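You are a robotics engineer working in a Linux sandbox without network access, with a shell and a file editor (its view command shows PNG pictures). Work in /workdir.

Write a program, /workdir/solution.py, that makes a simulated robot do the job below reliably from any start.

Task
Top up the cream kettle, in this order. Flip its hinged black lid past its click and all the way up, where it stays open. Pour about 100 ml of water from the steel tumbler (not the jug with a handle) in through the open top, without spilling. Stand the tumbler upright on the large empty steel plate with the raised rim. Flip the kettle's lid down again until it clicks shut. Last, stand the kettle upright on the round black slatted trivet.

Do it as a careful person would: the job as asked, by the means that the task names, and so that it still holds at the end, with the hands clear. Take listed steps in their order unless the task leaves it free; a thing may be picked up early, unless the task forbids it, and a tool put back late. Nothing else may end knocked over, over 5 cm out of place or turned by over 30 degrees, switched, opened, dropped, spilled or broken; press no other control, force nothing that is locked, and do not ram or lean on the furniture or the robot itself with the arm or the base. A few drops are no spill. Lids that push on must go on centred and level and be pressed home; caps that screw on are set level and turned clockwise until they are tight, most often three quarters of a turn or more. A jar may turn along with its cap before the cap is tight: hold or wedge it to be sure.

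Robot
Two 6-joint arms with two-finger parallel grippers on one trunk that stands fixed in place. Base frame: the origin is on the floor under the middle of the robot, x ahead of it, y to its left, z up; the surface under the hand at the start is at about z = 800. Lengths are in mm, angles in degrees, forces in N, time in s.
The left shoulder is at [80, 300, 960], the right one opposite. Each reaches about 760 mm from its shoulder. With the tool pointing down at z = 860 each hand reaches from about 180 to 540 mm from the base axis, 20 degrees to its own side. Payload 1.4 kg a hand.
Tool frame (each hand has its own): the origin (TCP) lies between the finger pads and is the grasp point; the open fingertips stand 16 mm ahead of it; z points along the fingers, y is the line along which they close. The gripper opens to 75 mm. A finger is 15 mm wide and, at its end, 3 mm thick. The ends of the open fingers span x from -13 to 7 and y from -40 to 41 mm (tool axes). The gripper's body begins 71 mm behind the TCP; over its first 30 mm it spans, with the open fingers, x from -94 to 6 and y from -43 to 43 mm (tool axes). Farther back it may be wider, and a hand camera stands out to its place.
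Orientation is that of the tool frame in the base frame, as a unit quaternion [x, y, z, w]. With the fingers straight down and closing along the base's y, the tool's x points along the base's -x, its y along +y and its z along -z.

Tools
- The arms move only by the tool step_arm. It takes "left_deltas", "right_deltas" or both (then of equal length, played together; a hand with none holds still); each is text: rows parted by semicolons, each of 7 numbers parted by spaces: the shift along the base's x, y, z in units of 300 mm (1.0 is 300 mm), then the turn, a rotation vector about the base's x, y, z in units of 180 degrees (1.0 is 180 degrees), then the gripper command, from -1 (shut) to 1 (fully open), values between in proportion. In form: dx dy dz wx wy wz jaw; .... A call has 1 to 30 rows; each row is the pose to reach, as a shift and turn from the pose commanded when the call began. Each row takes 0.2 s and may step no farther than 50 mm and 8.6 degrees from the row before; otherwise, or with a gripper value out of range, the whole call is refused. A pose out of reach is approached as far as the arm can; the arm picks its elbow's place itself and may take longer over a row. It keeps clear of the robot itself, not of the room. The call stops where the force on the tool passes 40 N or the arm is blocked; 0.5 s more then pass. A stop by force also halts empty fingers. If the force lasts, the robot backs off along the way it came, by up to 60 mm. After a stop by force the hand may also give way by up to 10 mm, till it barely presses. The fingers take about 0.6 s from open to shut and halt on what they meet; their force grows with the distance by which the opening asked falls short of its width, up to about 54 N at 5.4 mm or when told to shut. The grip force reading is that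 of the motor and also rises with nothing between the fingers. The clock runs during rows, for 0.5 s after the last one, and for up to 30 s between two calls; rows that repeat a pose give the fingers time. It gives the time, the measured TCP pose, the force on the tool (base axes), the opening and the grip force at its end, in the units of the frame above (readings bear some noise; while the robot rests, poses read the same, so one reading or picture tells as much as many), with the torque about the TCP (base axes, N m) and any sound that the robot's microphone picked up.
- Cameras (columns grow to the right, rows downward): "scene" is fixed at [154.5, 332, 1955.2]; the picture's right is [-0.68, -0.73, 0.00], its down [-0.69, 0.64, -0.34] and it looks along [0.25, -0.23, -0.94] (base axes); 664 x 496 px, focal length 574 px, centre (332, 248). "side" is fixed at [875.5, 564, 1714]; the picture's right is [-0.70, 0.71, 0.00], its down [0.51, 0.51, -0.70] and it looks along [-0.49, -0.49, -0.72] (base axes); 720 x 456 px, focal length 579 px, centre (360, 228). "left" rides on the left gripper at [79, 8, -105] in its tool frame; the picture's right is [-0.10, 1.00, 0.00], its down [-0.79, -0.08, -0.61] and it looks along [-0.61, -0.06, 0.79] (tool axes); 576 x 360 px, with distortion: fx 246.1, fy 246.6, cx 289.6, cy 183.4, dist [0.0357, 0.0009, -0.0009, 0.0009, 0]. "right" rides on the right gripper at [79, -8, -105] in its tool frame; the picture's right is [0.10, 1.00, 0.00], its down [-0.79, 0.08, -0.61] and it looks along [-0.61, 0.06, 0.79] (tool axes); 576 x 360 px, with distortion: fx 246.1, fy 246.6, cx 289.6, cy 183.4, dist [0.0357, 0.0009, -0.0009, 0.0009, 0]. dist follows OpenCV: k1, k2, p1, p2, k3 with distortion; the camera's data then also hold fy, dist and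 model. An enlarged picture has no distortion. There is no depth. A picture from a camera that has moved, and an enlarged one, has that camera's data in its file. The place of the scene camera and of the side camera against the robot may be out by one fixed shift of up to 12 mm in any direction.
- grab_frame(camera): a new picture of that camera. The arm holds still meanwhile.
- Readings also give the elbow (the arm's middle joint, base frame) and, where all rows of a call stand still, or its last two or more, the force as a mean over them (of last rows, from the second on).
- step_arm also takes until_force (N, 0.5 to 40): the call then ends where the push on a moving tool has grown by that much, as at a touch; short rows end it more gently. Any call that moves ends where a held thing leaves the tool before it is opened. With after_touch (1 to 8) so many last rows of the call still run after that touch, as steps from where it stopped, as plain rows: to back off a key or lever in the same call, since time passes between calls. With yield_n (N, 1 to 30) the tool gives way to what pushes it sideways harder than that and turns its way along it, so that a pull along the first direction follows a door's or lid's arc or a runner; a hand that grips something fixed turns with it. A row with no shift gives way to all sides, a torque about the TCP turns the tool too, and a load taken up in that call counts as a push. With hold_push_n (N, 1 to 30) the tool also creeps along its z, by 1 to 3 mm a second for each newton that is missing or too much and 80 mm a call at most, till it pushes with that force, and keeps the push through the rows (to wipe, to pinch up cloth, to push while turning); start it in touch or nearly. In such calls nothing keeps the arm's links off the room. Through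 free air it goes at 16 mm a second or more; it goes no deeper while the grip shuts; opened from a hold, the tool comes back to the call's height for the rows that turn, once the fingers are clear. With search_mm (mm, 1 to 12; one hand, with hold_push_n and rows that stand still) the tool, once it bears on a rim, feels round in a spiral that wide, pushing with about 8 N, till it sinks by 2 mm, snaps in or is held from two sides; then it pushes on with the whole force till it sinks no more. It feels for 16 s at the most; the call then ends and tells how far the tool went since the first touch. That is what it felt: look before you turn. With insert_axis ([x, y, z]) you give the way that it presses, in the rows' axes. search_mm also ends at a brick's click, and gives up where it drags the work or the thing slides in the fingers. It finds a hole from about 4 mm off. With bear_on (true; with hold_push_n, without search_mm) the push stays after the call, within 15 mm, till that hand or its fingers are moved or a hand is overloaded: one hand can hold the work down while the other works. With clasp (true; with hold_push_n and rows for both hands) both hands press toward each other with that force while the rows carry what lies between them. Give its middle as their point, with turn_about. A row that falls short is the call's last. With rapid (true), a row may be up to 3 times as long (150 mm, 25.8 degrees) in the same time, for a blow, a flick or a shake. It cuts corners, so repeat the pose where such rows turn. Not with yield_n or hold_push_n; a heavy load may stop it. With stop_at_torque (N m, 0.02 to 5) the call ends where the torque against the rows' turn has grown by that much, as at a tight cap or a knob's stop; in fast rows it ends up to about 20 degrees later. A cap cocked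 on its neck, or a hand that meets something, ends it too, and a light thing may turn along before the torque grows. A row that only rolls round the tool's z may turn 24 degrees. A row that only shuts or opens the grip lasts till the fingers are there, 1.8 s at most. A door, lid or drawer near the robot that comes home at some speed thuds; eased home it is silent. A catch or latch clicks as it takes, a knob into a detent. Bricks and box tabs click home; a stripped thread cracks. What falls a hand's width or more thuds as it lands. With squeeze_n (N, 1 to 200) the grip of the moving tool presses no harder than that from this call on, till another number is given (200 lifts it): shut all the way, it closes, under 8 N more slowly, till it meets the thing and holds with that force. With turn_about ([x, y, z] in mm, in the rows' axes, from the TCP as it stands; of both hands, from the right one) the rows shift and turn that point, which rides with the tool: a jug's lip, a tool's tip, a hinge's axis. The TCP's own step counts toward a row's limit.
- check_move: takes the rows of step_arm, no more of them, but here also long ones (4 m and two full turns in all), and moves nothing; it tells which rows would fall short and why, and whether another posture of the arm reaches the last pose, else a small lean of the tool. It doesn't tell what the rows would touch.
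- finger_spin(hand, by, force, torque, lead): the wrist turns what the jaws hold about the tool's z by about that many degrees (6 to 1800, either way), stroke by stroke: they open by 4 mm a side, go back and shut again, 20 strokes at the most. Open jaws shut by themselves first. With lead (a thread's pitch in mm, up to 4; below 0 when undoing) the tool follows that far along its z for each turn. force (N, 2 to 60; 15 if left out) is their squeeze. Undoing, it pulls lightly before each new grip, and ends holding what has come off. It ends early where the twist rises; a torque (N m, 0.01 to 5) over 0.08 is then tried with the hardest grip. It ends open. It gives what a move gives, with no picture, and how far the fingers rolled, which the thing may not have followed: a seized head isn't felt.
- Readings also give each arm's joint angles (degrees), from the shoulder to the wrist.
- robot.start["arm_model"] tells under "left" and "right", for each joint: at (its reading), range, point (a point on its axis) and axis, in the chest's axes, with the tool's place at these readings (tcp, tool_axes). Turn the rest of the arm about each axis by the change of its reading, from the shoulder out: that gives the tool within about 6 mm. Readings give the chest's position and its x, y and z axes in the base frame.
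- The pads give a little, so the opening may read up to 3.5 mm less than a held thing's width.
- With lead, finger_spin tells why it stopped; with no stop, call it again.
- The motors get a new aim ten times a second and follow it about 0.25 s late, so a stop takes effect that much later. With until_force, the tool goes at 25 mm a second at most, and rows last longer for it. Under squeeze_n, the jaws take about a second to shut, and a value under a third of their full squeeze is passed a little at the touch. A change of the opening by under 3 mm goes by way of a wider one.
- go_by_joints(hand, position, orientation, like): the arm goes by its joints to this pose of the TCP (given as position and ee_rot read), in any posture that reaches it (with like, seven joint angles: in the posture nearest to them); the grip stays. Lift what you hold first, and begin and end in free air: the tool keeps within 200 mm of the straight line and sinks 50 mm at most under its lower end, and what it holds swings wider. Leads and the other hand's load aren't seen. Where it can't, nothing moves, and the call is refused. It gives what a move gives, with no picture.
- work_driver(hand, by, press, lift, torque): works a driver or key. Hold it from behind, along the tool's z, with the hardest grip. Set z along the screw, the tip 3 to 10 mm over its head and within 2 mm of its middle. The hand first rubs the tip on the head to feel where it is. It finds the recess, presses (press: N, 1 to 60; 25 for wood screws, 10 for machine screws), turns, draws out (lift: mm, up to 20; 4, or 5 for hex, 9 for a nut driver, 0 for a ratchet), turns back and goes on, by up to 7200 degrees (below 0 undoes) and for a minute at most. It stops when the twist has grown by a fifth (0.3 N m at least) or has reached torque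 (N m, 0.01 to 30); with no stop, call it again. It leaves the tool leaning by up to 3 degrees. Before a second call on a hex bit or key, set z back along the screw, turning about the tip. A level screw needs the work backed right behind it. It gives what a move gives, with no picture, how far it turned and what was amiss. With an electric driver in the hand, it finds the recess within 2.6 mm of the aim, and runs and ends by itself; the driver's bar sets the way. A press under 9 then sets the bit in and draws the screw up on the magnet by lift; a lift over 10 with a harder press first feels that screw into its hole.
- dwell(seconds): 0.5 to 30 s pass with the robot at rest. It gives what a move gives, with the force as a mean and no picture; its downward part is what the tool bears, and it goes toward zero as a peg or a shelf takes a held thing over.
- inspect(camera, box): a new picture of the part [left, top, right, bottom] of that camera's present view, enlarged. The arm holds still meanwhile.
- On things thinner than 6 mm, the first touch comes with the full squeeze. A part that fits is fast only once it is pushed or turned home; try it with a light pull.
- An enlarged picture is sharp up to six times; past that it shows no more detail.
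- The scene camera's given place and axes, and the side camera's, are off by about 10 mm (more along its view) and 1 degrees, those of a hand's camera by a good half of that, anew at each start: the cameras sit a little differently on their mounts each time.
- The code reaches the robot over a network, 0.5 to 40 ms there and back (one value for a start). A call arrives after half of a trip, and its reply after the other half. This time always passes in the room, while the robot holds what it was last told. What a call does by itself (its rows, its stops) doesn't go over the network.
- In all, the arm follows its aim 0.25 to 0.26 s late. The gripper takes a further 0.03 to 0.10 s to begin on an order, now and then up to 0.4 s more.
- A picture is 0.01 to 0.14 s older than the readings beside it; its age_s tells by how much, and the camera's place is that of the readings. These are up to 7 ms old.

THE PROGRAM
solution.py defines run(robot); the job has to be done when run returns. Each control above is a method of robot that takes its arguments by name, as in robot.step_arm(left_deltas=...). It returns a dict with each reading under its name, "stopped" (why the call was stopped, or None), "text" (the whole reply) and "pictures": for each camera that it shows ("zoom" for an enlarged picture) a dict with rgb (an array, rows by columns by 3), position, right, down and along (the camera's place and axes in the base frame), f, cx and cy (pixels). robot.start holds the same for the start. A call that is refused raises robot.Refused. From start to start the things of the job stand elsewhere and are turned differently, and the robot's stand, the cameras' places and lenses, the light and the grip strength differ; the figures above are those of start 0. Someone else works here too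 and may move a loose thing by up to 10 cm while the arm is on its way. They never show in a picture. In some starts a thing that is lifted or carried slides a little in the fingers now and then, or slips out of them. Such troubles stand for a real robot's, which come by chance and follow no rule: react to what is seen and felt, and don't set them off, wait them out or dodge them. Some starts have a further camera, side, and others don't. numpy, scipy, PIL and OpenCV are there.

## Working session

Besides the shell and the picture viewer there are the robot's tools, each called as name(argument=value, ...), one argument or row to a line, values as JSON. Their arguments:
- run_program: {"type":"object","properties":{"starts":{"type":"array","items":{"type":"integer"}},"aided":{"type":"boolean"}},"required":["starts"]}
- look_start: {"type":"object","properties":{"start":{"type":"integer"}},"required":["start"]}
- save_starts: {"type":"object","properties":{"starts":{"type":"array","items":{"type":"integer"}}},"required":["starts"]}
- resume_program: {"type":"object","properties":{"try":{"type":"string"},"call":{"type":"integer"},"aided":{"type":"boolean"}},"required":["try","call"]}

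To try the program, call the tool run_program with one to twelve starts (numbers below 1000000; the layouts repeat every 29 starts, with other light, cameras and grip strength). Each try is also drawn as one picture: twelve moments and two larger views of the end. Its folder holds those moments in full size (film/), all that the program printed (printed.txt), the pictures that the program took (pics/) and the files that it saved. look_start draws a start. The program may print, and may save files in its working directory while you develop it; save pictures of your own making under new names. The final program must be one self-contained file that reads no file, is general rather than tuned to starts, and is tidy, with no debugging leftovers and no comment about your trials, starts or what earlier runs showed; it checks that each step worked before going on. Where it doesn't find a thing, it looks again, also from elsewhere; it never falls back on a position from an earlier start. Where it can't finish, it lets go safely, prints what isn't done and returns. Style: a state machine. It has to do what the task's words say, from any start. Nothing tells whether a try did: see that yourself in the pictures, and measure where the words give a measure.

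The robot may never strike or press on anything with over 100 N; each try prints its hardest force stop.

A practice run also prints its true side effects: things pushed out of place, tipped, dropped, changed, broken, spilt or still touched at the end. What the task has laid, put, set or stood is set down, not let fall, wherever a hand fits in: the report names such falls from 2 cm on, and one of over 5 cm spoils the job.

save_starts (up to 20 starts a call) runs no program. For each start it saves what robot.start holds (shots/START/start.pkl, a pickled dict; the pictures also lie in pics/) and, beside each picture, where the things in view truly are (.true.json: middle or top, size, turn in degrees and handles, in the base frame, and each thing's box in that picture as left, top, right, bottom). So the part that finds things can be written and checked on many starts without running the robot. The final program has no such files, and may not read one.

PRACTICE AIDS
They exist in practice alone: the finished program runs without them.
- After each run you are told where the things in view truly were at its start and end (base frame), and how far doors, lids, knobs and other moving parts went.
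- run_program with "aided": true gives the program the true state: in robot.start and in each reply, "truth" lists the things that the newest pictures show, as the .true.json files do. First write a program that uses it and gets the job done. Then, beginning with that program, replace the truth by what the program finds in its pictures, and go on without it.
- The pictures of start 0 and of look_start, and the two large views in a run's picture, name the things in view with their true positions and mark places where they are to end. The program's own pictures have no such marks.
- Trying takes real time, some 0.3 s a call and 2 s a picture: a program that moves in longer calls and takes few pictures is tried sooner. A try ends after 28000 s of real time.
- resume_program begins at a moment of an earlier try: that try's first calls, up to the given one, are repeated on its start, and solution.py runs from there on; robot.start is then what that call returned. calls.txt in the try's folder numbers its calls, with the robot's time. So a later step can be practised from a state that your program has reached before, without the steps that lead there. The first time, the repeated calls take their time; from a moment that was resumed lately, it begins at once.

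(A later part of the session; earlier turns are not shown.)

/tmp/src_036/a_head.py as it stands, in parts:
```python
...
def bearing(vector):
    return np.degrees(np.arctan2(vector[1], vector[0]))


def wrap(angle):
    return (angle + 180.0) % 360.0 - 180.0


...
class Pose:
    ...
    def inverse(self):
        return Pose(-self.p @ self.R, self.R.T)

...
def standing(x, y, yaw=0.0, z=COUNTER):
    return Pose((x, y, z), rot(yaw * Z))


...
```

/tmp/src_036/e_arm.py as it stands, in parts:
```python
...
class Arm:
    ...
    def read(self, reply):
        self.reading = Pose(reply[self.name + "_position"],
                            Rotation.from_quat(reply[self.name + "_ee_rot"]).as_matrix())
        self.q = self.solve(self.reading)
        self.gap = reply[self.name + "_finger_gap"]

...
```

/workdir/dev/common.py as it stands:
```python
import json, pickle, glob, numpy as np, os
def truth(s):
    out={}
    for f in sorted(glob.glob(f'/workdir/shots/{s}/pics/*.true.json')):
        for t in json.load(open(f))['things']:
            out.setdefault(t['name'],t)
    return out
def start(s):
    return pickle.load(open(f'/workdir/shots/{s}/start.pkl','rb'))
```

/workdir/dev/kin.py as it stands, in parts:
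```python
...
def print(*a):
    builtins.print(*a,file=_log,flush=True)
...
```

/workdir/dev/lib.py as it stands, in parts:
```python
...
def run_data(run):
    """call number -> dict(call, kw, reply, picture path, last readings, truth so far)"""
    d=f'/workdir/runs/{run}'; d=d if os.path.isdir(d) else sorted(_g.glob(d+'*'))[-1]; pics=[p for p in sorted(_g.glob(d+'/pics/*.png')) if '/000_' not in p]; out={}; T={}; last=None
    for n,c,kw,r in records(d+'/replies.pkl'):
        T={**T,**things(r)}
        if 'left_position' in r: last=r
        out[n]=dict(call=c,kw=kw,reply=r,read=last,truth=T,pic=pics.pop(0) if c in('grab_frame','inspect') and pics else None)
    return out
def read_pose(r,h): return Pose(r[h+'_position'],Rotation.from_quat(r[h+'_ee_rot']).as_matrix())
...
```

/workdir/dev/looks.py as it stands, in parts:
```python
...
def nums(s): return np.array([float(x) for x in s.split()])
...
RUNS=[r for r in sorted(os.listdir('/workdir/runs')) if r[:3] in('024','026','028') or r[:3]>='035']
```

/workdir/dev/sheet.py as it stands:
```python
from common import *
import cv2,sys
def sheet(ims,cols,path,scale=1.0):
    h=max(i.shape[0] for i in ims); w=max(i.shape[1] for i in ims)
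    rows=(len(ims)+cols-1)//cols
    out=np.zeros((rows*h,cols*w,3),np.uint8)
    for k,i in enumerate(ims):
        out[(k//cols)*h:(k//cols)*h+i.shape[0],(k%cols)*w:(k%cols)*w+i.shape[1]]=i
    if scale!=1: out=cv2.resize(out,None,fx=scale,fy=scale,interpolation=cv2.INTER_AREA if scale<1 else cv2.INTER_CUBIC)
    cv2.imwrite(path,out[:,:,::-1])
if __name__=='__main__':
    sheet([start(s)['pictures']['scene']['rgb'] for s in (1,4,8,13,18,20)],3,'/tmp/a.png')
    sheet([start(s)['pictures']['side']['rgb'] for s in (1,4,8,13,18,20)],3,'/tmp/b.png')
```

View /tmp/a.png

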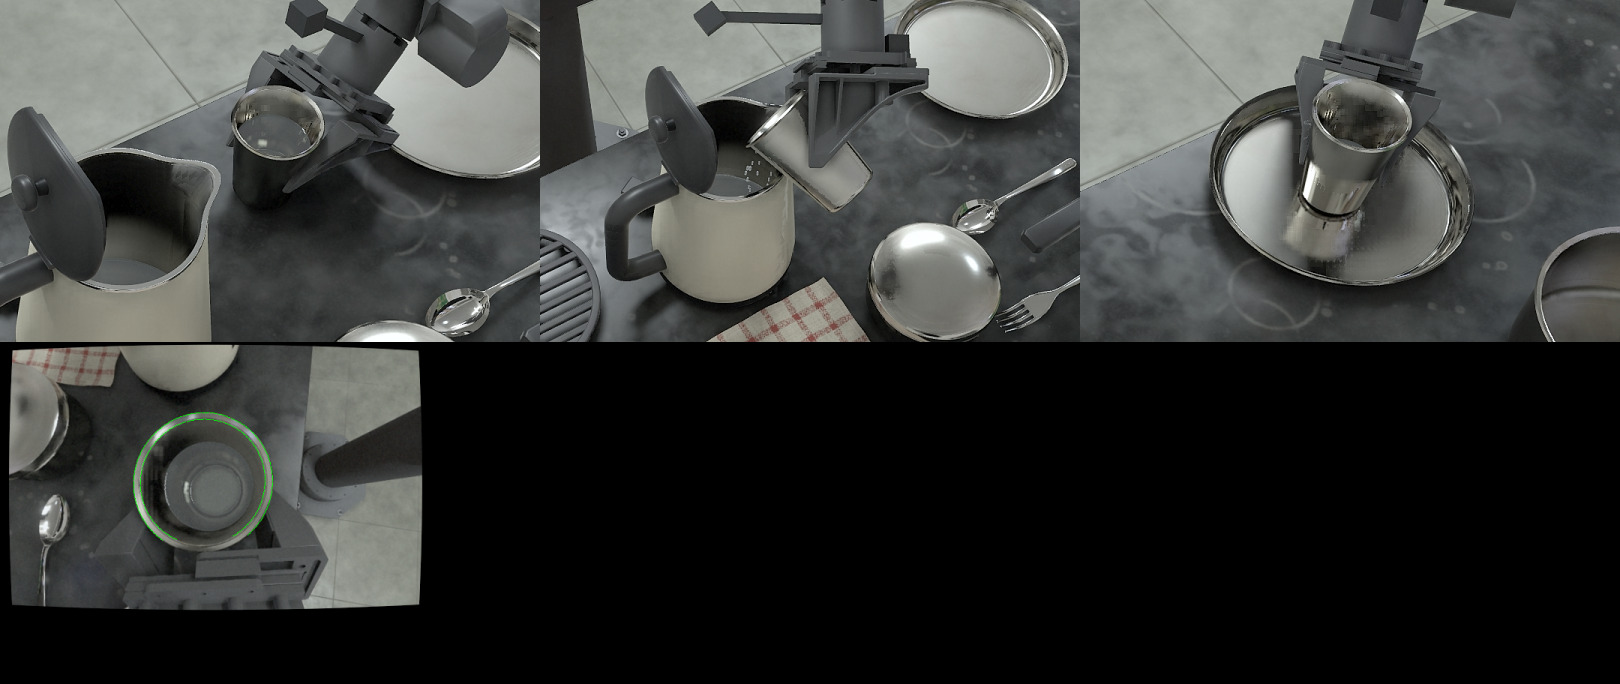

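```bash
cd /workdir/dev; ./py - <<'E'
from lib import *
D=run_data('037_start80'); ns=[n for n in D if D[n]['pic'] and n>=142][:14]; print(ns)
sheet([(255*(cv2.imread(D[n]['pic'])[:,:,::-1]/255)**0.7).astype(np.uint8) for n in (142,147,157)],3,'/tmp/a.png',0.75)
E
grep -E "^\[(15[5-9]) " ../runs/037_start80/log.txt | grep -v cand | sed -E 's/ +/ /g' | cut -c1-150 | head -7; cd ..; grep -h -B1 " hop " runs/03[5-7]*/log.txt runs/028*/log.txt | grep -v '^--' | sed -E 's/ +/ /g; s/.*mv . \[[^]]*\] e//; s/F \[.*//; s/.*hop kettle \[[^]]*\]//' | paste - - | cut -c1-120
```

```text
[142, 143, 147, 148, 149, 150, 151, 157, 158, 159, 160, 161, 163, 164]
[155 318s] mv r [ 525.9 -349.3 1016.2] e [-2.7 5.5 -6.2] [1.1 1.8 2. ] F [ 4.8 0.7 -7.8] gap 60.8 w 
[155 318s] let go kettle [ 527.8 -205. 818. -63.7 0. ] TRUE [ 524.8 -260.8 818. -88. 0. -0. ]
[155 318s] ===== assess
[156 324s] mv r [ 244.9 -305.8 1116. ] e [-0.1 -5.8 36. ] [-9. 1.6 3.2] F [-0.3 -1.4 -2.5] gap 60.4 w 
[157 324s] lean 1.4 0.02
[157 324s] measure kettle [ 534. -191.8 818. -62. 0. ] lid 0.0 sup 0.16 share 1.0 TRUE [ 444.5 -271.6 782. -135. 12. -0. ]
[159 324s] lean 3.99 0.05
 [ 0.9 -5.2 2.3] [ 1.6 1.3 -1.2] 	 gap 24.8 TRUE [ 583.6 -308.3 818. -74. 0. -0. ]
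 [-1.9 -0.9 0.3] [0.5 0.6 0.1] 	 gap 24.8 TRUE [ 574.9 -304.8 818. -72. 0. -0. ]
 [-0.1 0.7 -0.1] [1. 1.2 0.1] 	 gap 24.6 TRUE [ 542.1 -262.7 818. -75. 0. -0. ]
 [-3.5 -3.4 1.9] [ 0.5 -0.2 -1.4] 	 gap 24.8 TRUE [ 569.9 -116.4 800. -142. 0. -0. ]
 [-2.4 2.1 0. ] [0.9 0.8 0.9] 	 gap 24.4 TRUE [ 547.4 -309. 818. -70. 0. -0. ]
 [-1.6 4.1 -0.7] [0.3 0.2 1.5] 	 gap 24.4 TRUE [ 480.1 -327.5 818. -80. 0. -0. ]
 [-2.7 4.4 0.2] [-0.1 0.1 1.1] 	 gap 24.4 TRUE [ 482.5 -325.7 818. -83. 0. -0. ]
 [-0.3 -0.6 0. ] [ 0.5 0.3 -0.3] 	 gap 23.6 TRUE [ 478.1 -334.1 813. -82. 2. -0. ]
 [-0.7 2.2 -0.2] [ 0.1 -0.1 0.4] 	 gap 23.6 TRUE [ 477.1 -333.8 818. -82. 0. -0. ]
 [ 4.6 -9.6 9.8] [ 1.1 0.4 -2.7] 	 gap 24.8 TRUE [ 480.6 -332.3 817. -72. 1. -0. ]
 [-1.3 2.7 -3. ] [0.8 1. 0.7] 	 gap 24.4 TRUE [ 465.7 -317.3 818. -66. 0. -0. ]
 [-2.6 2.5 -0.2] [1. 1.1 1.2] 	 gap 24.6 TRUE [ 493.8 -270.9 818. -67. 0. -0. ]
 [-4. 3.2 -0.7] [0.1 0.3 1.1] 	 gap 23.4 TRUE [ 488.6 -271.6 815. -66. 2. -0. ]
 [-2.6 2.3 -2.7] [0.4 0.7 0.8] 	 gap 23.4 TRUE [ 492.9 -276.3 818. -69. 1. -0. ]
 [-2.4 1. -1. ] [1.3 1.4 0.7] 	 gap 24.8 TRUE [ 482.7 -280.3 818. -71. 0. -0. ]
 [-1.4 1.4 -1.4] [0.5 1.2 0.4] 	 gap 24.4 TRUE [ 529.6 -252.1 818. -66. 0. -0. ]
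 [-0.4 -0.2 1.1] [-0.1 -0.2 -0.1] 	 gap 23.5 TRUE [ 486.7 -317.4 817. -81. 1. -0. ]
 [-2.2 0.4 0.9] [ 0.2 0.5 -0.2] 	 gap 24.4 TRUE [ 498.3 -330.1 818. -77. 0. -0. ]
 [-2. 2.3 -0.5] [0.2 0.1 0.5] 	 gap 23.5 TRUE [ 491.5 -274.4 816. -72. 2. -0. ]
 [-1.1 0.2 -1.5] [0.6 0.7 0. ] 	 gap 23.5 TRUE [ 490.4 -277.9 818. -75. 1. -0. ]
 [-1. -1. -0.4] [-1. 0.9 -0.2] 	 gap 23.4 TRUE [ 556.1 -240.1 818. -159. 0. -0. ]
 [-1.7 -0.4 -0.3] [-0.4 0.3 -0.3] 	 gap 23.2 TRUE [ 558.1 -233.8 818. -157. 0. -0. ]
 [-0. -2.2 -0.3] [ 1. 1.1 -0.2] 	 gap 24.8 TRUE [ 481.4 -254. 818. -72. 0. -0. ]
 [-1.9 0.9 -1.4] [0.9 1. 0.6] 	 gap 24.5 TRUE [ 483.1 -275. 818. -72. 0. -0. ]
 [-3.2 0.3 0.8] [0.7 0.9 0.4] 	 gap 24.6 TRUE [ 557.4 -324.2 818. -69. 0. -0. ]
 [-2.4 -1.4 -0.7] [ 0.7 1.1 -0.1] 	 gap 24.6 TRUE [ 522.2 -182.3 818. -57. 0. -0. ]
 [ 4.9 -5.2 51.3] [ 0.2 -6.5 -1.7] 	 gap 27.7 TRUE [ 561.1 -267.7 815. -63. 24. -0. ]
 [ 0.4 -3.1 0.8] [ 2.2 1.5 -1. ] 	 gap 24.9 TRUE [ 543.6 -267. 818. -76. 0. -0. ]
 [-0.9 -0.4 1.3] [ 0.3 0.5 -0.2] 	 gap 24.2 TRUE [ 586. -276.2 818. -64. 0. -0. ]
 [-3.2 -3. -0.7] [ 0.4 -0.3 -0.9] 	 gap 24.2 TRUE [ 470.3 -245.9 818. -147. 0. -0. ]
 [-1.2 -1. 0.7] [ 1.1 1.5 -0.2] 	 gap 24.5 TRUE [ 547.8 -275.1 818. -67. 0. -0. ]
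 [-2.4 0. 0.4] [1.1 1.6 0.2] 	 gap 24.9 TRUE [ 507.7 -265.1 818. -68. 0. -0. ]
```

View /tmp/a.png

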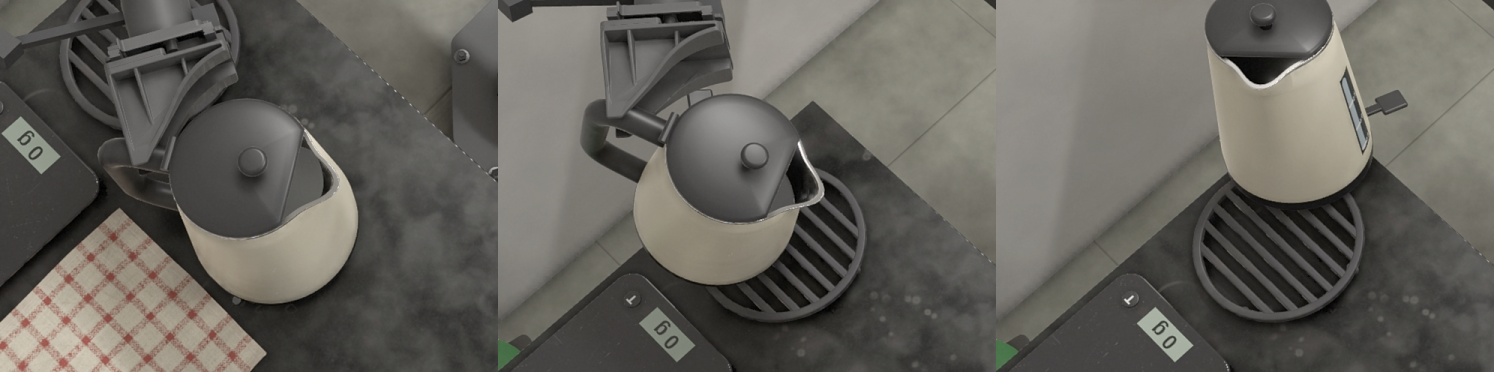

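```bash
cd /workdir/dev; cat > /tmp/k1.py <<'E'
from looks import *
for r in RUNS:
    if r<'028': continue
    D=run_data(r); L=open(f'/workdir/runs/{r}/log.txt').read().split('\n')
    for i,l in enumerate(L):
        if '===== carry_kettle' in l:
            n=int(l[1:].split()[0]); R=D[n]['read']; h='right' if R['right_finger_gap']<35 else 'left'
            g=[x for x in L[:i] if 'gripped kettle' in x][-1]; B=[nums(x) for x in re.findall(r'\[([-+e\d. ]+)\]',g)]
            mv=[x for x in L[:i] if '   mv ' in x][-1]; p=nums(re.findall(r'\[([-+e\d. ]+)\]',mv)[0]); K=standing(*B[1][:2],B[1][3],B[1][2])
            az=wrap(bearing(read_pose(R,h).R[:,2])-K.yaw); R2=D[n+4]['read']
            print(r,h,'F',R[h+'_gripper_force'],R2[h+'_gripper_force'],'gap',R[h+'_finger_gap'],R2[h+'_finger_gap'],'pushed',(B[1][:4]-B[0][:4])[[0,1,3]],'tcp',K.inverse()(p),'az',round(az))
E
./py /tmp/k1.py | sed -E 's/ +/ /g'
```

```text
028_start10 right F 57.4 57.5 gap 26.0 24.9 pushed [5.3 3.1 7. ] tcp [ 90.6 -6.7 179.1] az 118
028_start17 right F 53.0 52.8 gap 25.8 24.2 pushed [4. 0.9 4.4] tcp [ 89. 2.6 179.3] az 114
028_start28 right F 54.5 54.5 gap 24.3 24.3 pushed [-1. -2.4 0.8] tcp [ 86.1 11.2 179.6] az 118
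028_start4 right F 56.0 55.8 gap 25.1 24.5 pushed [ 2.7 -2.3 2.5] tcp [ 86.2 9.9 178.4] az 117
028_start6 right F 55.0 54.9 gap 25.6 24.9 pushed [ 4.2 -1.8 3.4] tcp [ 87.2 5.4 179.2] az 116
035_start1 right F 52.6 53.0 gap 25.9 24.8 pushed [6.2 1.7 7.8] tcp [ 89.7 -8.1 178.7] az 115
035_start10 right F 57.3 56.8 gap 25.2 24.6 pushed [3.8 0.8 4.2] tcp [ 88.3 -0.5 179.8] az 121
035_start20 right F 58.9 58.7 gap 24.8 24.8 pushed [-2.2 -2.8 1.7] tcp [ 85.5 7.7 181.2] az 116
035_start27 right F 51.7 51.2 gap 24.8 24.4 pushed [ 2.1 -0.1 0.9] tcp [ 87.1 9.6 178.8] az 117
035_start5 right F 57.3 57.2 gap 26.7 24.4 pushed [ 3.9 -0.8 5.5] tcp [ 88. -0.6 181.1] az 119
035_start8 right F 60.4 59.7 gap 24.8 23.6 pushed [ 2.7 -1.3 2.1] tcp [ 85.4 8.5 179.7] az 118
035_start8 right F 59.6 60.1 gap 24.8 24.8 pushed [-0.2 -6. 1.3] tcp [110.9 18.2 190.8] az 112
036_start60 right F 58.9 59.3 gap 25.2 24.6 pushed [ 1.5 -0.8 2.6] tcp [ 87.8 9. 179.6] az 117
036_start65 right F 52.5 52.6 gap 25.5 24.8 pushed [ 2.6 -1.2 3.6] tcp [ 87.5 6. 180. ] az 114
036_start69 right F 55.3 55.3 gap 24.8 24.4 pushed [ 2.6 -1.7 2.6] tcp [ 87.3 10.2 179.6] az 117
036_start70 right F 55.4 55.2 gap 24.7 23.5 pushed [ 1.9 -1.9 1.9] tcp [ 86.7 9.3 180.1] az 118
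036_start71 right F 58.7 58.8 gap 24.6 24.4 pushed [ 2.9 -1.6 2.6] tcp [ 87.1 7.7 179.2] az 118
036_start73 right F 50.5 50.3 gap 24.5 23.5 pushed [ 1.7 -0.8 2.1] tcp [ 87.6 8.8 180.2] az 118
036_start74 right F 56.4 56.0 gap 24.4 23.4 pushed [-1.8 -2. 1.2] tcp [ 85.9 9. 179.4] az 123
036_start76 right F 54.0 53.6 gap 25.6 24.8 pushed [2.6 0.6 2.5] tcp [ 87.7 7. 179.9] az 117
036_start77 right F 58.5 58.7 gap 24.9 24.5 pushed [ 3.5 -1.2 2.5] tcp [ 85.1 9.4 179.7] az 117
036_start79 right F 52.4 52.1 gap 25.0 24.6 pushed [2.7 0. 1.2] tcp [ 86.1 10.4 179.6] az 117
037_start61 right F 51.9 52.0 gap 25.1 24.6 pushed [ 2.6 -0.7 2.2] tcp [ 87.1 8.7 179.3] az 117
037_start80 right F 50.1 49.8 gap 25.1 27.7 pushed [4.8 2. 5.9] tcp [ 89. -3.1 178.8] az 119
```

```bash
cd /workdir && wc src/* && cat src/k_job.py
```

```text
  117   372  3095 src/a_head.py
   90   425  3561 src/b_mesh.py
   91   519  3657 src/c_shapes.py
  219  1348 11154 src/d_vision.py
  213  1219  9833 src/e_arm.py
  106   639  5471 src/f_room.py
  290  1698 12778 src/g_plans.py
  171  1082  8883 src/h_search.py
  203  1186 10889 src/i_eyes.py
   42   216  1798 src/j_water.py
  393  1679 17182 src/k_job.py
 1935 10383 88301 total
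# ---------------------------------------------------------------- the job

class Job:
    """A state machine: each state is a method that does one step, checks it and gives the next state.

    After each step the hands are parked, and assess looks at how things stand and picks the next one.
    """

    MOST_TROUBLES = 10
    MOST_STATES = 90

    def __init__(self, robot):
        self.robot = robot
        self.arms = [Arm(robot, name) for name in ("left", "right")]
        self.room = Room(self.arms)
        self.eyes = Eyes(robot, self.room)
        self.grasp = None       # the grasp under way
        self.turn = 0.0         # by how much the kettle is to be turned
        self.detour = None      # where the kettle is to stand for pouring, if it stands out of reach
        self.spot = None        # the pose in which the kettle is to be set down
        self.weak_side = 0 * Z  # toward where the trivet would tip
        self.hold = None        # the grasp of the tumbler, in its own frame
        self.water = None       # millilitres in the tumbler before pouring
        self.pours = self.regrips = 0
        self.surveyed = self.calibrated = self.poured = self.latched = False

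    def run(self):
        state, troubles = self.survey, 0
        for _ in range(self.MOST_STATES):
            note("=====", state.__name__)  #D
            try:
                state = state()
            except (Trouble, self.robot.Refused) as trouble:
                print(f"{state.__name__}: {trouble}")
                note("TROUBLE", trouble)  #D
                troubles += 1
                state = self.recover
            if state is None:
                return
            if troubles > self.MOST_TROUBLES:
                break
        self.give_up()

    # ---- moves that the states share

    @property
    def pourer(self):
        return min(self.arms, key=lambda arm: length(self.room.poses["plate"].p - arm.base))

    def travel(self, arm, goal, speed=180.0):
        arm.follow(self.room.route(arm, goal), speed)

    def park(self):
        for arm in self.arms:
            if span(arm.pose, arm.park) > 60:
                self.travel(arm, arm.park)
            arm.error = arm.offsets

    def lookouts(self, arm, point):
        """Take an arm to each of some poses from which its camera sees a point."""
        for aside, pitch, roll in ((-30, 46, 45), (0, 62, 0), (22, 50, -45)):
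            azimuth = bearing(point - arm.base) + aside * arm.side
            pose = Pose(point - 240 * heading(azimuth) + 260 * Z, tool(azimuth, pitch, roll * arm.side))
            if arm.margin(pose) > 3 and self.room.clearance(arm, pose) > 25:
                self.travel(arm, pose)
                yield pose

    def locate(self, name):
        """Find a thing from overhead, or failing that with the hands' cameras."""
        if self.eyes.check(name):
            return
        for arm in self.arms:
            middle = np.array([540.0, 150.0 * arm.side, COUNTER + 110])
            found = any(self.eyes.find(name) or self.eyes.find(name, arm) for _ in self.lookouts(arm, middle))
            self.park()
            if found:
                return
        raise Trouble(f"the {name} is not found standing anywhere")

    def take(self, grasp, squeeze=200):
        """Bring the open fingers round a thing, after a close look at it, and shut them."""
        arm = grasp.arm
        note("plan", best_plan.kept[0], arm.name, round(best_plan.kept[1]), "margin", round(min(c.margin() for c in best_plan.kept[2])), "clear", round(min(c.clearance() for c in best_plan.kept[2])))  #D
        arm.jaw = 75.0
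        self.travel(arm, grasp.near)
        self.eyes.confirm(grasp.name)
        self.eyes.sight(grasp)
        arm.jaw = grasp.gap
        arm.follow([grasp.near], 50)
        self.grasp = grasp
        arm.creep(grasp.near, grasp.pose)
        arm.settle(grasp.pose, 3.0, 1)
        note_pose("at", grasp.name, self.room.poses[grasp.name])  #D
        if length(arm.pose.p - grasp.pose.p) > 8:
            raise Trouble(f"the fingers did not get round the {grasp.name}")
        arm.set_jaw(0, squeeze)
        note_pose("gripped", grasp.name, self.room.poses[grasp.name]); grasp.name == "tumbler" and note_shot(self, "grip", arm)  #D
        self.check_hold()

    def check_hold(self):
        if not self.grasp.holds():
            raise Trouble(f"the {self.grasp.name} is not between the fingers")

    def see_tumbler(self):
        return self.eyes.see_tumbler(self.hold.arm, tumbler_load(self.hold).pose)

    def holds_tumbler(self):
        return self.grasp and self.grasp.name == "tumbler" and self.grasp.arm.load and self.grasp.holds()

    def let_go(self, like=None, ease=True):
        """Open the fingers and draw back the way that a grasp comes in."""
        grasp, arm = like or self.grasp, self.grasp.arm
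        if ease:
            arm.relax()
        arm.load = None
        arm.set_jaw(grasp.gap)
        self.grasp = None
        arm.creep(arm.pose, arm.pose @ grasp.pose.inverse() @ grasp.near, (0.4, 1.0), 70)
        note_pose("let go", grasp.name, self.room.poses[grasp.name])  #D

    def set_down_tumbler(self, place):
        """Stand the tumbler on the plate, or back in its own place."""
        arm = self.grasp.arm
        _, spot = plan_tumbler(self.room, self.hold, self.room.resting("tumbler", self.room.poses[place]).p)

        def above(height):
            return spot.shifted(height * Z) @ arm.load.pose.inverse()

        self.travel(arm, above(45), 130)
        self.check_hold()
        if place == "plate":
            self.eyes.confirm("plate")
        self.see_tumbler()
        arm.creep(above(45), above(4), (0.6, 1.0), 40)
        for depth in range(4, 40, 5):
            arm.follow([above(-depth)], 25, weight=0.0, touching=True)
            if arm.pose.p[2] > arm.aim.p[2]:
                break
        note_pose("set down", "tumbler", arm.pose @ arm.load.pose); note_shot(self, "down", arm)  #D
        self.room.poses["tumbler"] = self.room.resting("tumbler", arm.pose @ arm.load.pose)
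        self.let_go()

    def toward_carry(self, foot):
        """The state that comes next in bringing the kettle to a place."""
        cost, self.turn = best_turn(self.room, lambda room: cost_of(plan_carry, room, foot), 6)
        note("carry cost", cost, "turn", self.turn)  #D
        if cost == np.inf:
            raise OutOfReach("no way was found to carry the kettle")
        return self.turn_kettle if self.turn else self.take_kettle

    def toward_pour(self):
        """The state that comes next in getting ready to pour."""
        room, arm = self.room, self.pourer
        if room.lid > 10:
            if work_cost(room, arm) == np.inf:
                return self.shut_lid
            return self.take_tumbler if room.lid > LID_OPEN - 4 else self.open_lid
        if self.detour is None:
            cost, self.turn = best_turn(room, lambda trial: work_cost(trial, arm), 12)
            other_cost, place = better_place(room, arm) if cost > 80 else (np.inf, None)
            note("work cost", cost, "turn", self.turn, other_cost, place)  #D
            if min(cost, other_cost) == np.inf:
                raise OutOfReach("no way was found to pour into the kettle")
            if cost <= other_cost + 70:
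                return self.turn_kettle if self.turn else self.open_lid
            self.detour = place
        return self.toward_carry(self.detour)

    def kettle_goal(self):
        return self.room.poses["trivet"](TRIVET_TOP * Z) if self.detour is None else self.detour

    def balanced(self, spot):
        """A place on the trivet, shifted so that the kettle's weight rests on feet that stand on the counter."""
        handle = spot.R[:, 0]
        return spot.shifted(-9 * self.weak_side - CENTRE_OF_MASS[0] * np.clip(self.weak_side @ handle, 0.3, 1) * handle)

    def undone(self):
        """The parts of the job that are still to do."""
        steps = {"pour the water into the kettle": self.poured,
                 "stand the tumbler on the plate": self.room.bears("plate", 45),
                 "shut the lid": self.latched and self.room.lid < 10,
                 "stand the kettle on the trivet": self.room.bears("trivet", 45) and self.room.poses["kettle"].tilt < UPRIGHT}
        return [step for step, done in steps.items() if not done]

    # ---- states

    def survey(self):
        for arm in self.arms:
            if arm.mount is None:
                arm.follow([Pose((*arm.pose.p[:2], max(arm.pose.p[2], COUNTER + 195)), arm.pose.R), arm.park], 180)
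        for arm in self.arms:
            self.eyes.calibrate_mount(arm)
        self.eyes.survey()
        for name in SHAPES.keys() - self.room.poses.keys():
            self.locate(name)
        self.surveyed = True
        return self.calibrate

    def calibrate(self):
        for arm in self.arms:
            sightings = []
            for _ in self.lookouts(arm, self.room.poses["kettle"].p):
                pose, support = self.eyes.camera_pose(arm, self.eyes.look(arm=arm))
                if support > self.eyes.SURE:
                    sightings.append((arm.q, pose))
            self.park()
            self.eyes.confirm("kettle")
            if not sightings:
                raise Trouble(f"the {arm.name} hand's camera does not show the things clearly")
            self.eyes.calibrate_joints(arm, sightings)
        self.calibrated = True
        return self.assess

    def assess(self):
        self.park()
        for name in SHAPES:
            self.locate(name)
        if not self.calibrated:
            return self.calibrate
        if not self.poured:
            return self.toward_pour()
        if not self.room.bears("plate", 45):
            return self.take_tumbler
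        if not self.latched or self.room.lid > 10:
            return self.shut_lid
        if not self.undone():
            return self.finish
        kettle = self.room.poses["kettle"]
        if not self.room.bears("trivet"):
            self.weak_side = self.eyes.weak_side()
        elif kettle.tilt > UPRIGHT and length((kettle.p - self.balanced(Pose(self.kettle_goal(), kettle.R)).p)[:2]) < 9:
            self.weak_side = self.weak_side + heading(bearing(kettle.R[:, 2]))
        note("weak side", self.weak_side)  #D
        return self.toward_carry(self.kettle_goal())

    def turn_kettle(self):
        _, way = plan_turn(self.room, self.turn)
        self.take(way[0])
        arm = way[0].arm
        arm.follow([grasp.pose for grasp in way[1:]], 130)
        self.room.poses["kettle"] = self.room.resting("kettle", arm.pose @ way[0].pose.inverse() @ self.room.poses["kettle"])
        self.let_go()
        return self.assess

    def open_lid(self):
        _, way = plan_lid(self.room, self.room.lid if self.room.lid > 6 else 0.0, LID_SWING)
        self.take(way[0], squeeze=12)
        self.room.lid, self.latched = LID_OPEN, False
        way[0].arm.follow([grasp.pose for grasp in way[1:]], 85)
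        note_pose("swung", "kettle", self.room.poses["kettle"])  #D
        self.let_go(way[-1], ease=False)
        return self.assess

    def take_tumbler(self):
        arm, foot = self.pourer, self.room.poses["tumbler"].p
        if not self.pours:
            self.water = self.eyes.water(0.88) or self.water or self.eyes.water(0.6)
        if self.water is None:
            raise Trouble("the water in the tumbler does not show")
        _, self.hold = plan_hold(self.room, arm, not self.poured)
        note("hold", self.hold.gap)  #D
        self.take(self.hold.placed(plan_tumbler(self.room, self.hold, foot)[1]), squeeze=30)
        arm.load = tumbler_load(self.hold)
        arm.follow([self.grasp.pose.shifted(45 * Z)], 45, weight=tumbler_weight(self.water - PORTION * self.poured))
        self.check_hold()
        if self.see_tumbler() > 9 + 3 * self.regrips:
            return self.regrip
        return self.place_tumbler if self.poured else self.pour

    def regrip(self):
        self.regrips += 1
        self.set_down_tumbler("tumbler")
        return self.assess

    def pour(self):
        arm = self.grasp.arm
        _, how = plan_pour(self.room, arm)
        note("pour", how, round(best_plan.kept[1]))  #D
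        ready, last = tilt_keeping(self.water) - 10, tilt_keeping(self.water - PORTION) + 2 + 3 * self.pours

        def tilted(tilt):
            return pouring(self.room.poses["kettle"], arm, *how, tilt)

        self.travel(arm, tilted(ready - 1), 110)
        self.check_hold()
        self.eyes.confirm("kettle")
        if self.see_tumbler() == np.inf:
            return self.regrip
        arm.follow([tilted(ready)], 60)
        self.pours, self.poured = self.pours + 1, True
        # A slow tilt would let the water creep down the tumbler's outside.
        arm.follow([tilted(tilt) for tilt in np.linspace(ready, last, 5)[1:]], 130, tumbler_weight(self.water - PORTION))
        arm.read(self.robot.dwell(seconds=2))
        note_pose("tilted", "tumbler", arm.pose @ arm.load.pose, ready, last); note_shot(self, "pour", arm)  #D
        arm.follow([tilted(tilt) for tilt in np.linspace(last, ready, 5)[1:]], 130)
        self.check_hold()
        return self.place_tumbler

    def place_tumbler(self):
        self.set_down_tumbler("plate")
        return self.check_pour

    def check_pour(self):
        self.park()
        self.locate("tumbler")
        left = self.eyes.water(0.88)
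        self.poured = left is None or self.water - left > 0.75 * PORTION or self.pours > 2
        return self.assess

    def shut_lid(self):
        _, way = plan_lid(self.room, self.room.lid, 0.0)
        self.take(way[0], squeeze=12)
        arm, self.room.lid = way[0].arm, 0.0
        sounds = arm.follow([grasp.pose for grasp in way[1:]], 85)
        for depth in (10, 25, 45):
            sounds += arm.follow([way[-1].pose.shifted(-depth * Z)], 40, touching=True)
            if "click" in sounds:
                break
        note_pose("shut", "kettle", self.room.poses["kettle"], sounds)  #D
        self.latched = "click" in sounds or arm.pose.p[2] - way[-1].pose.p[2] < 2 and self.grasp.holds()
        self.let_go(way[-1])
        return self.assess

    def take_kettle(self):
        _, (grasp, self.spot) = plan_carry(self.room, self.kettle_goal())
        self.take(grasp)
        self.eyes.check("kettle")
        return self.carry_kettle

    def carry_kettle(self):
        """The arm sags so far under the kettle that it cannot pause in the air, so each hop is one move."""
        arm, room = self.grasp.arm, self.room
        for _ in range(3):
            if not self.eyes.check("trivet"):
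                raise Trouble("the trivet does not show")
            here, there = room.poses["kettle"], Pose(self.kettle_goal(), self.spot.R)
            there = self.balanced(there) if self.detour is None else there
            miss = length((there.p - here.p)[:2])
            note("miss", there.p - here.p)  #D
            if miss < (6 if self.detour is None else 20) and here.tilt < UPRIGHT:
                break
            grip = here.inverse() @ arm.pose
            arm.load = kettle_load(grip.inverse(), 0.0)
            if arm.margin(raised(there) @ grip) < 2:
                raise OutOfReach("the trivet is out of reach with this grip")
            arm.relax()
            arm.follow([arm.aim], weight=5.0, touching=True)
            arm.send(arm.leg([raised(room.resting("kettle", here)) @ grip], 8, KETTLE_WEIGHT)
                     + arm.leg([raised(there) @ grip], min(int(miss / 20) + 4, 11), KETTLE_WEIGHT)
                     + arm.leg([there @ grip], 11, 3.0))
            room.poses["kettle"] = there
            note_pose("hop", "kettle", arm.pose @ arm.load.pose, "gap", arm.gap)  #D
            self.check_hold()
            if not self.eyes.check("kettle"):
                raise Trouble("the kettle does not show")
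        self.detour = None
        self.let_go()
        return self.assess

    def recover(self):
        """After a trouble: go on with the tumbler if it is still held, else free the hand."""
        grasp = self.grasp
        if self.holds_tumbler():
            for name in ("kettle", "plate"):
                self.eyes.check(name)
            if self.poured:
                return self.place_tumbler
            if self.room.lid > LID_OPEN - 10 and cost_of(plan_pour, self.room, grasp.arm) < 100:
                return self.pour
            return self.regrip
        if grasp:
            self.let_go()
        return self.assess if self.surveyed else self.survey

    def finish(self):
        print("The kettle is topped up and stands on the trivet; the tumbler stands on the plate.")

    def give_up(self):
        for _ in range(3):
            try:
                if self.holds_tumbler():
                    self.set_down_tumbler("tumbler")
                elif self.grasp:
                    self.let_go()
                self.park()
                break
            except (Trouble, self.robot.Refused) as trouble:
                print(f"give_up: {trouble}")
        print("Not done:", "; ".join(self.undone()))


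def run(robot):
    Job(robot).run()
```

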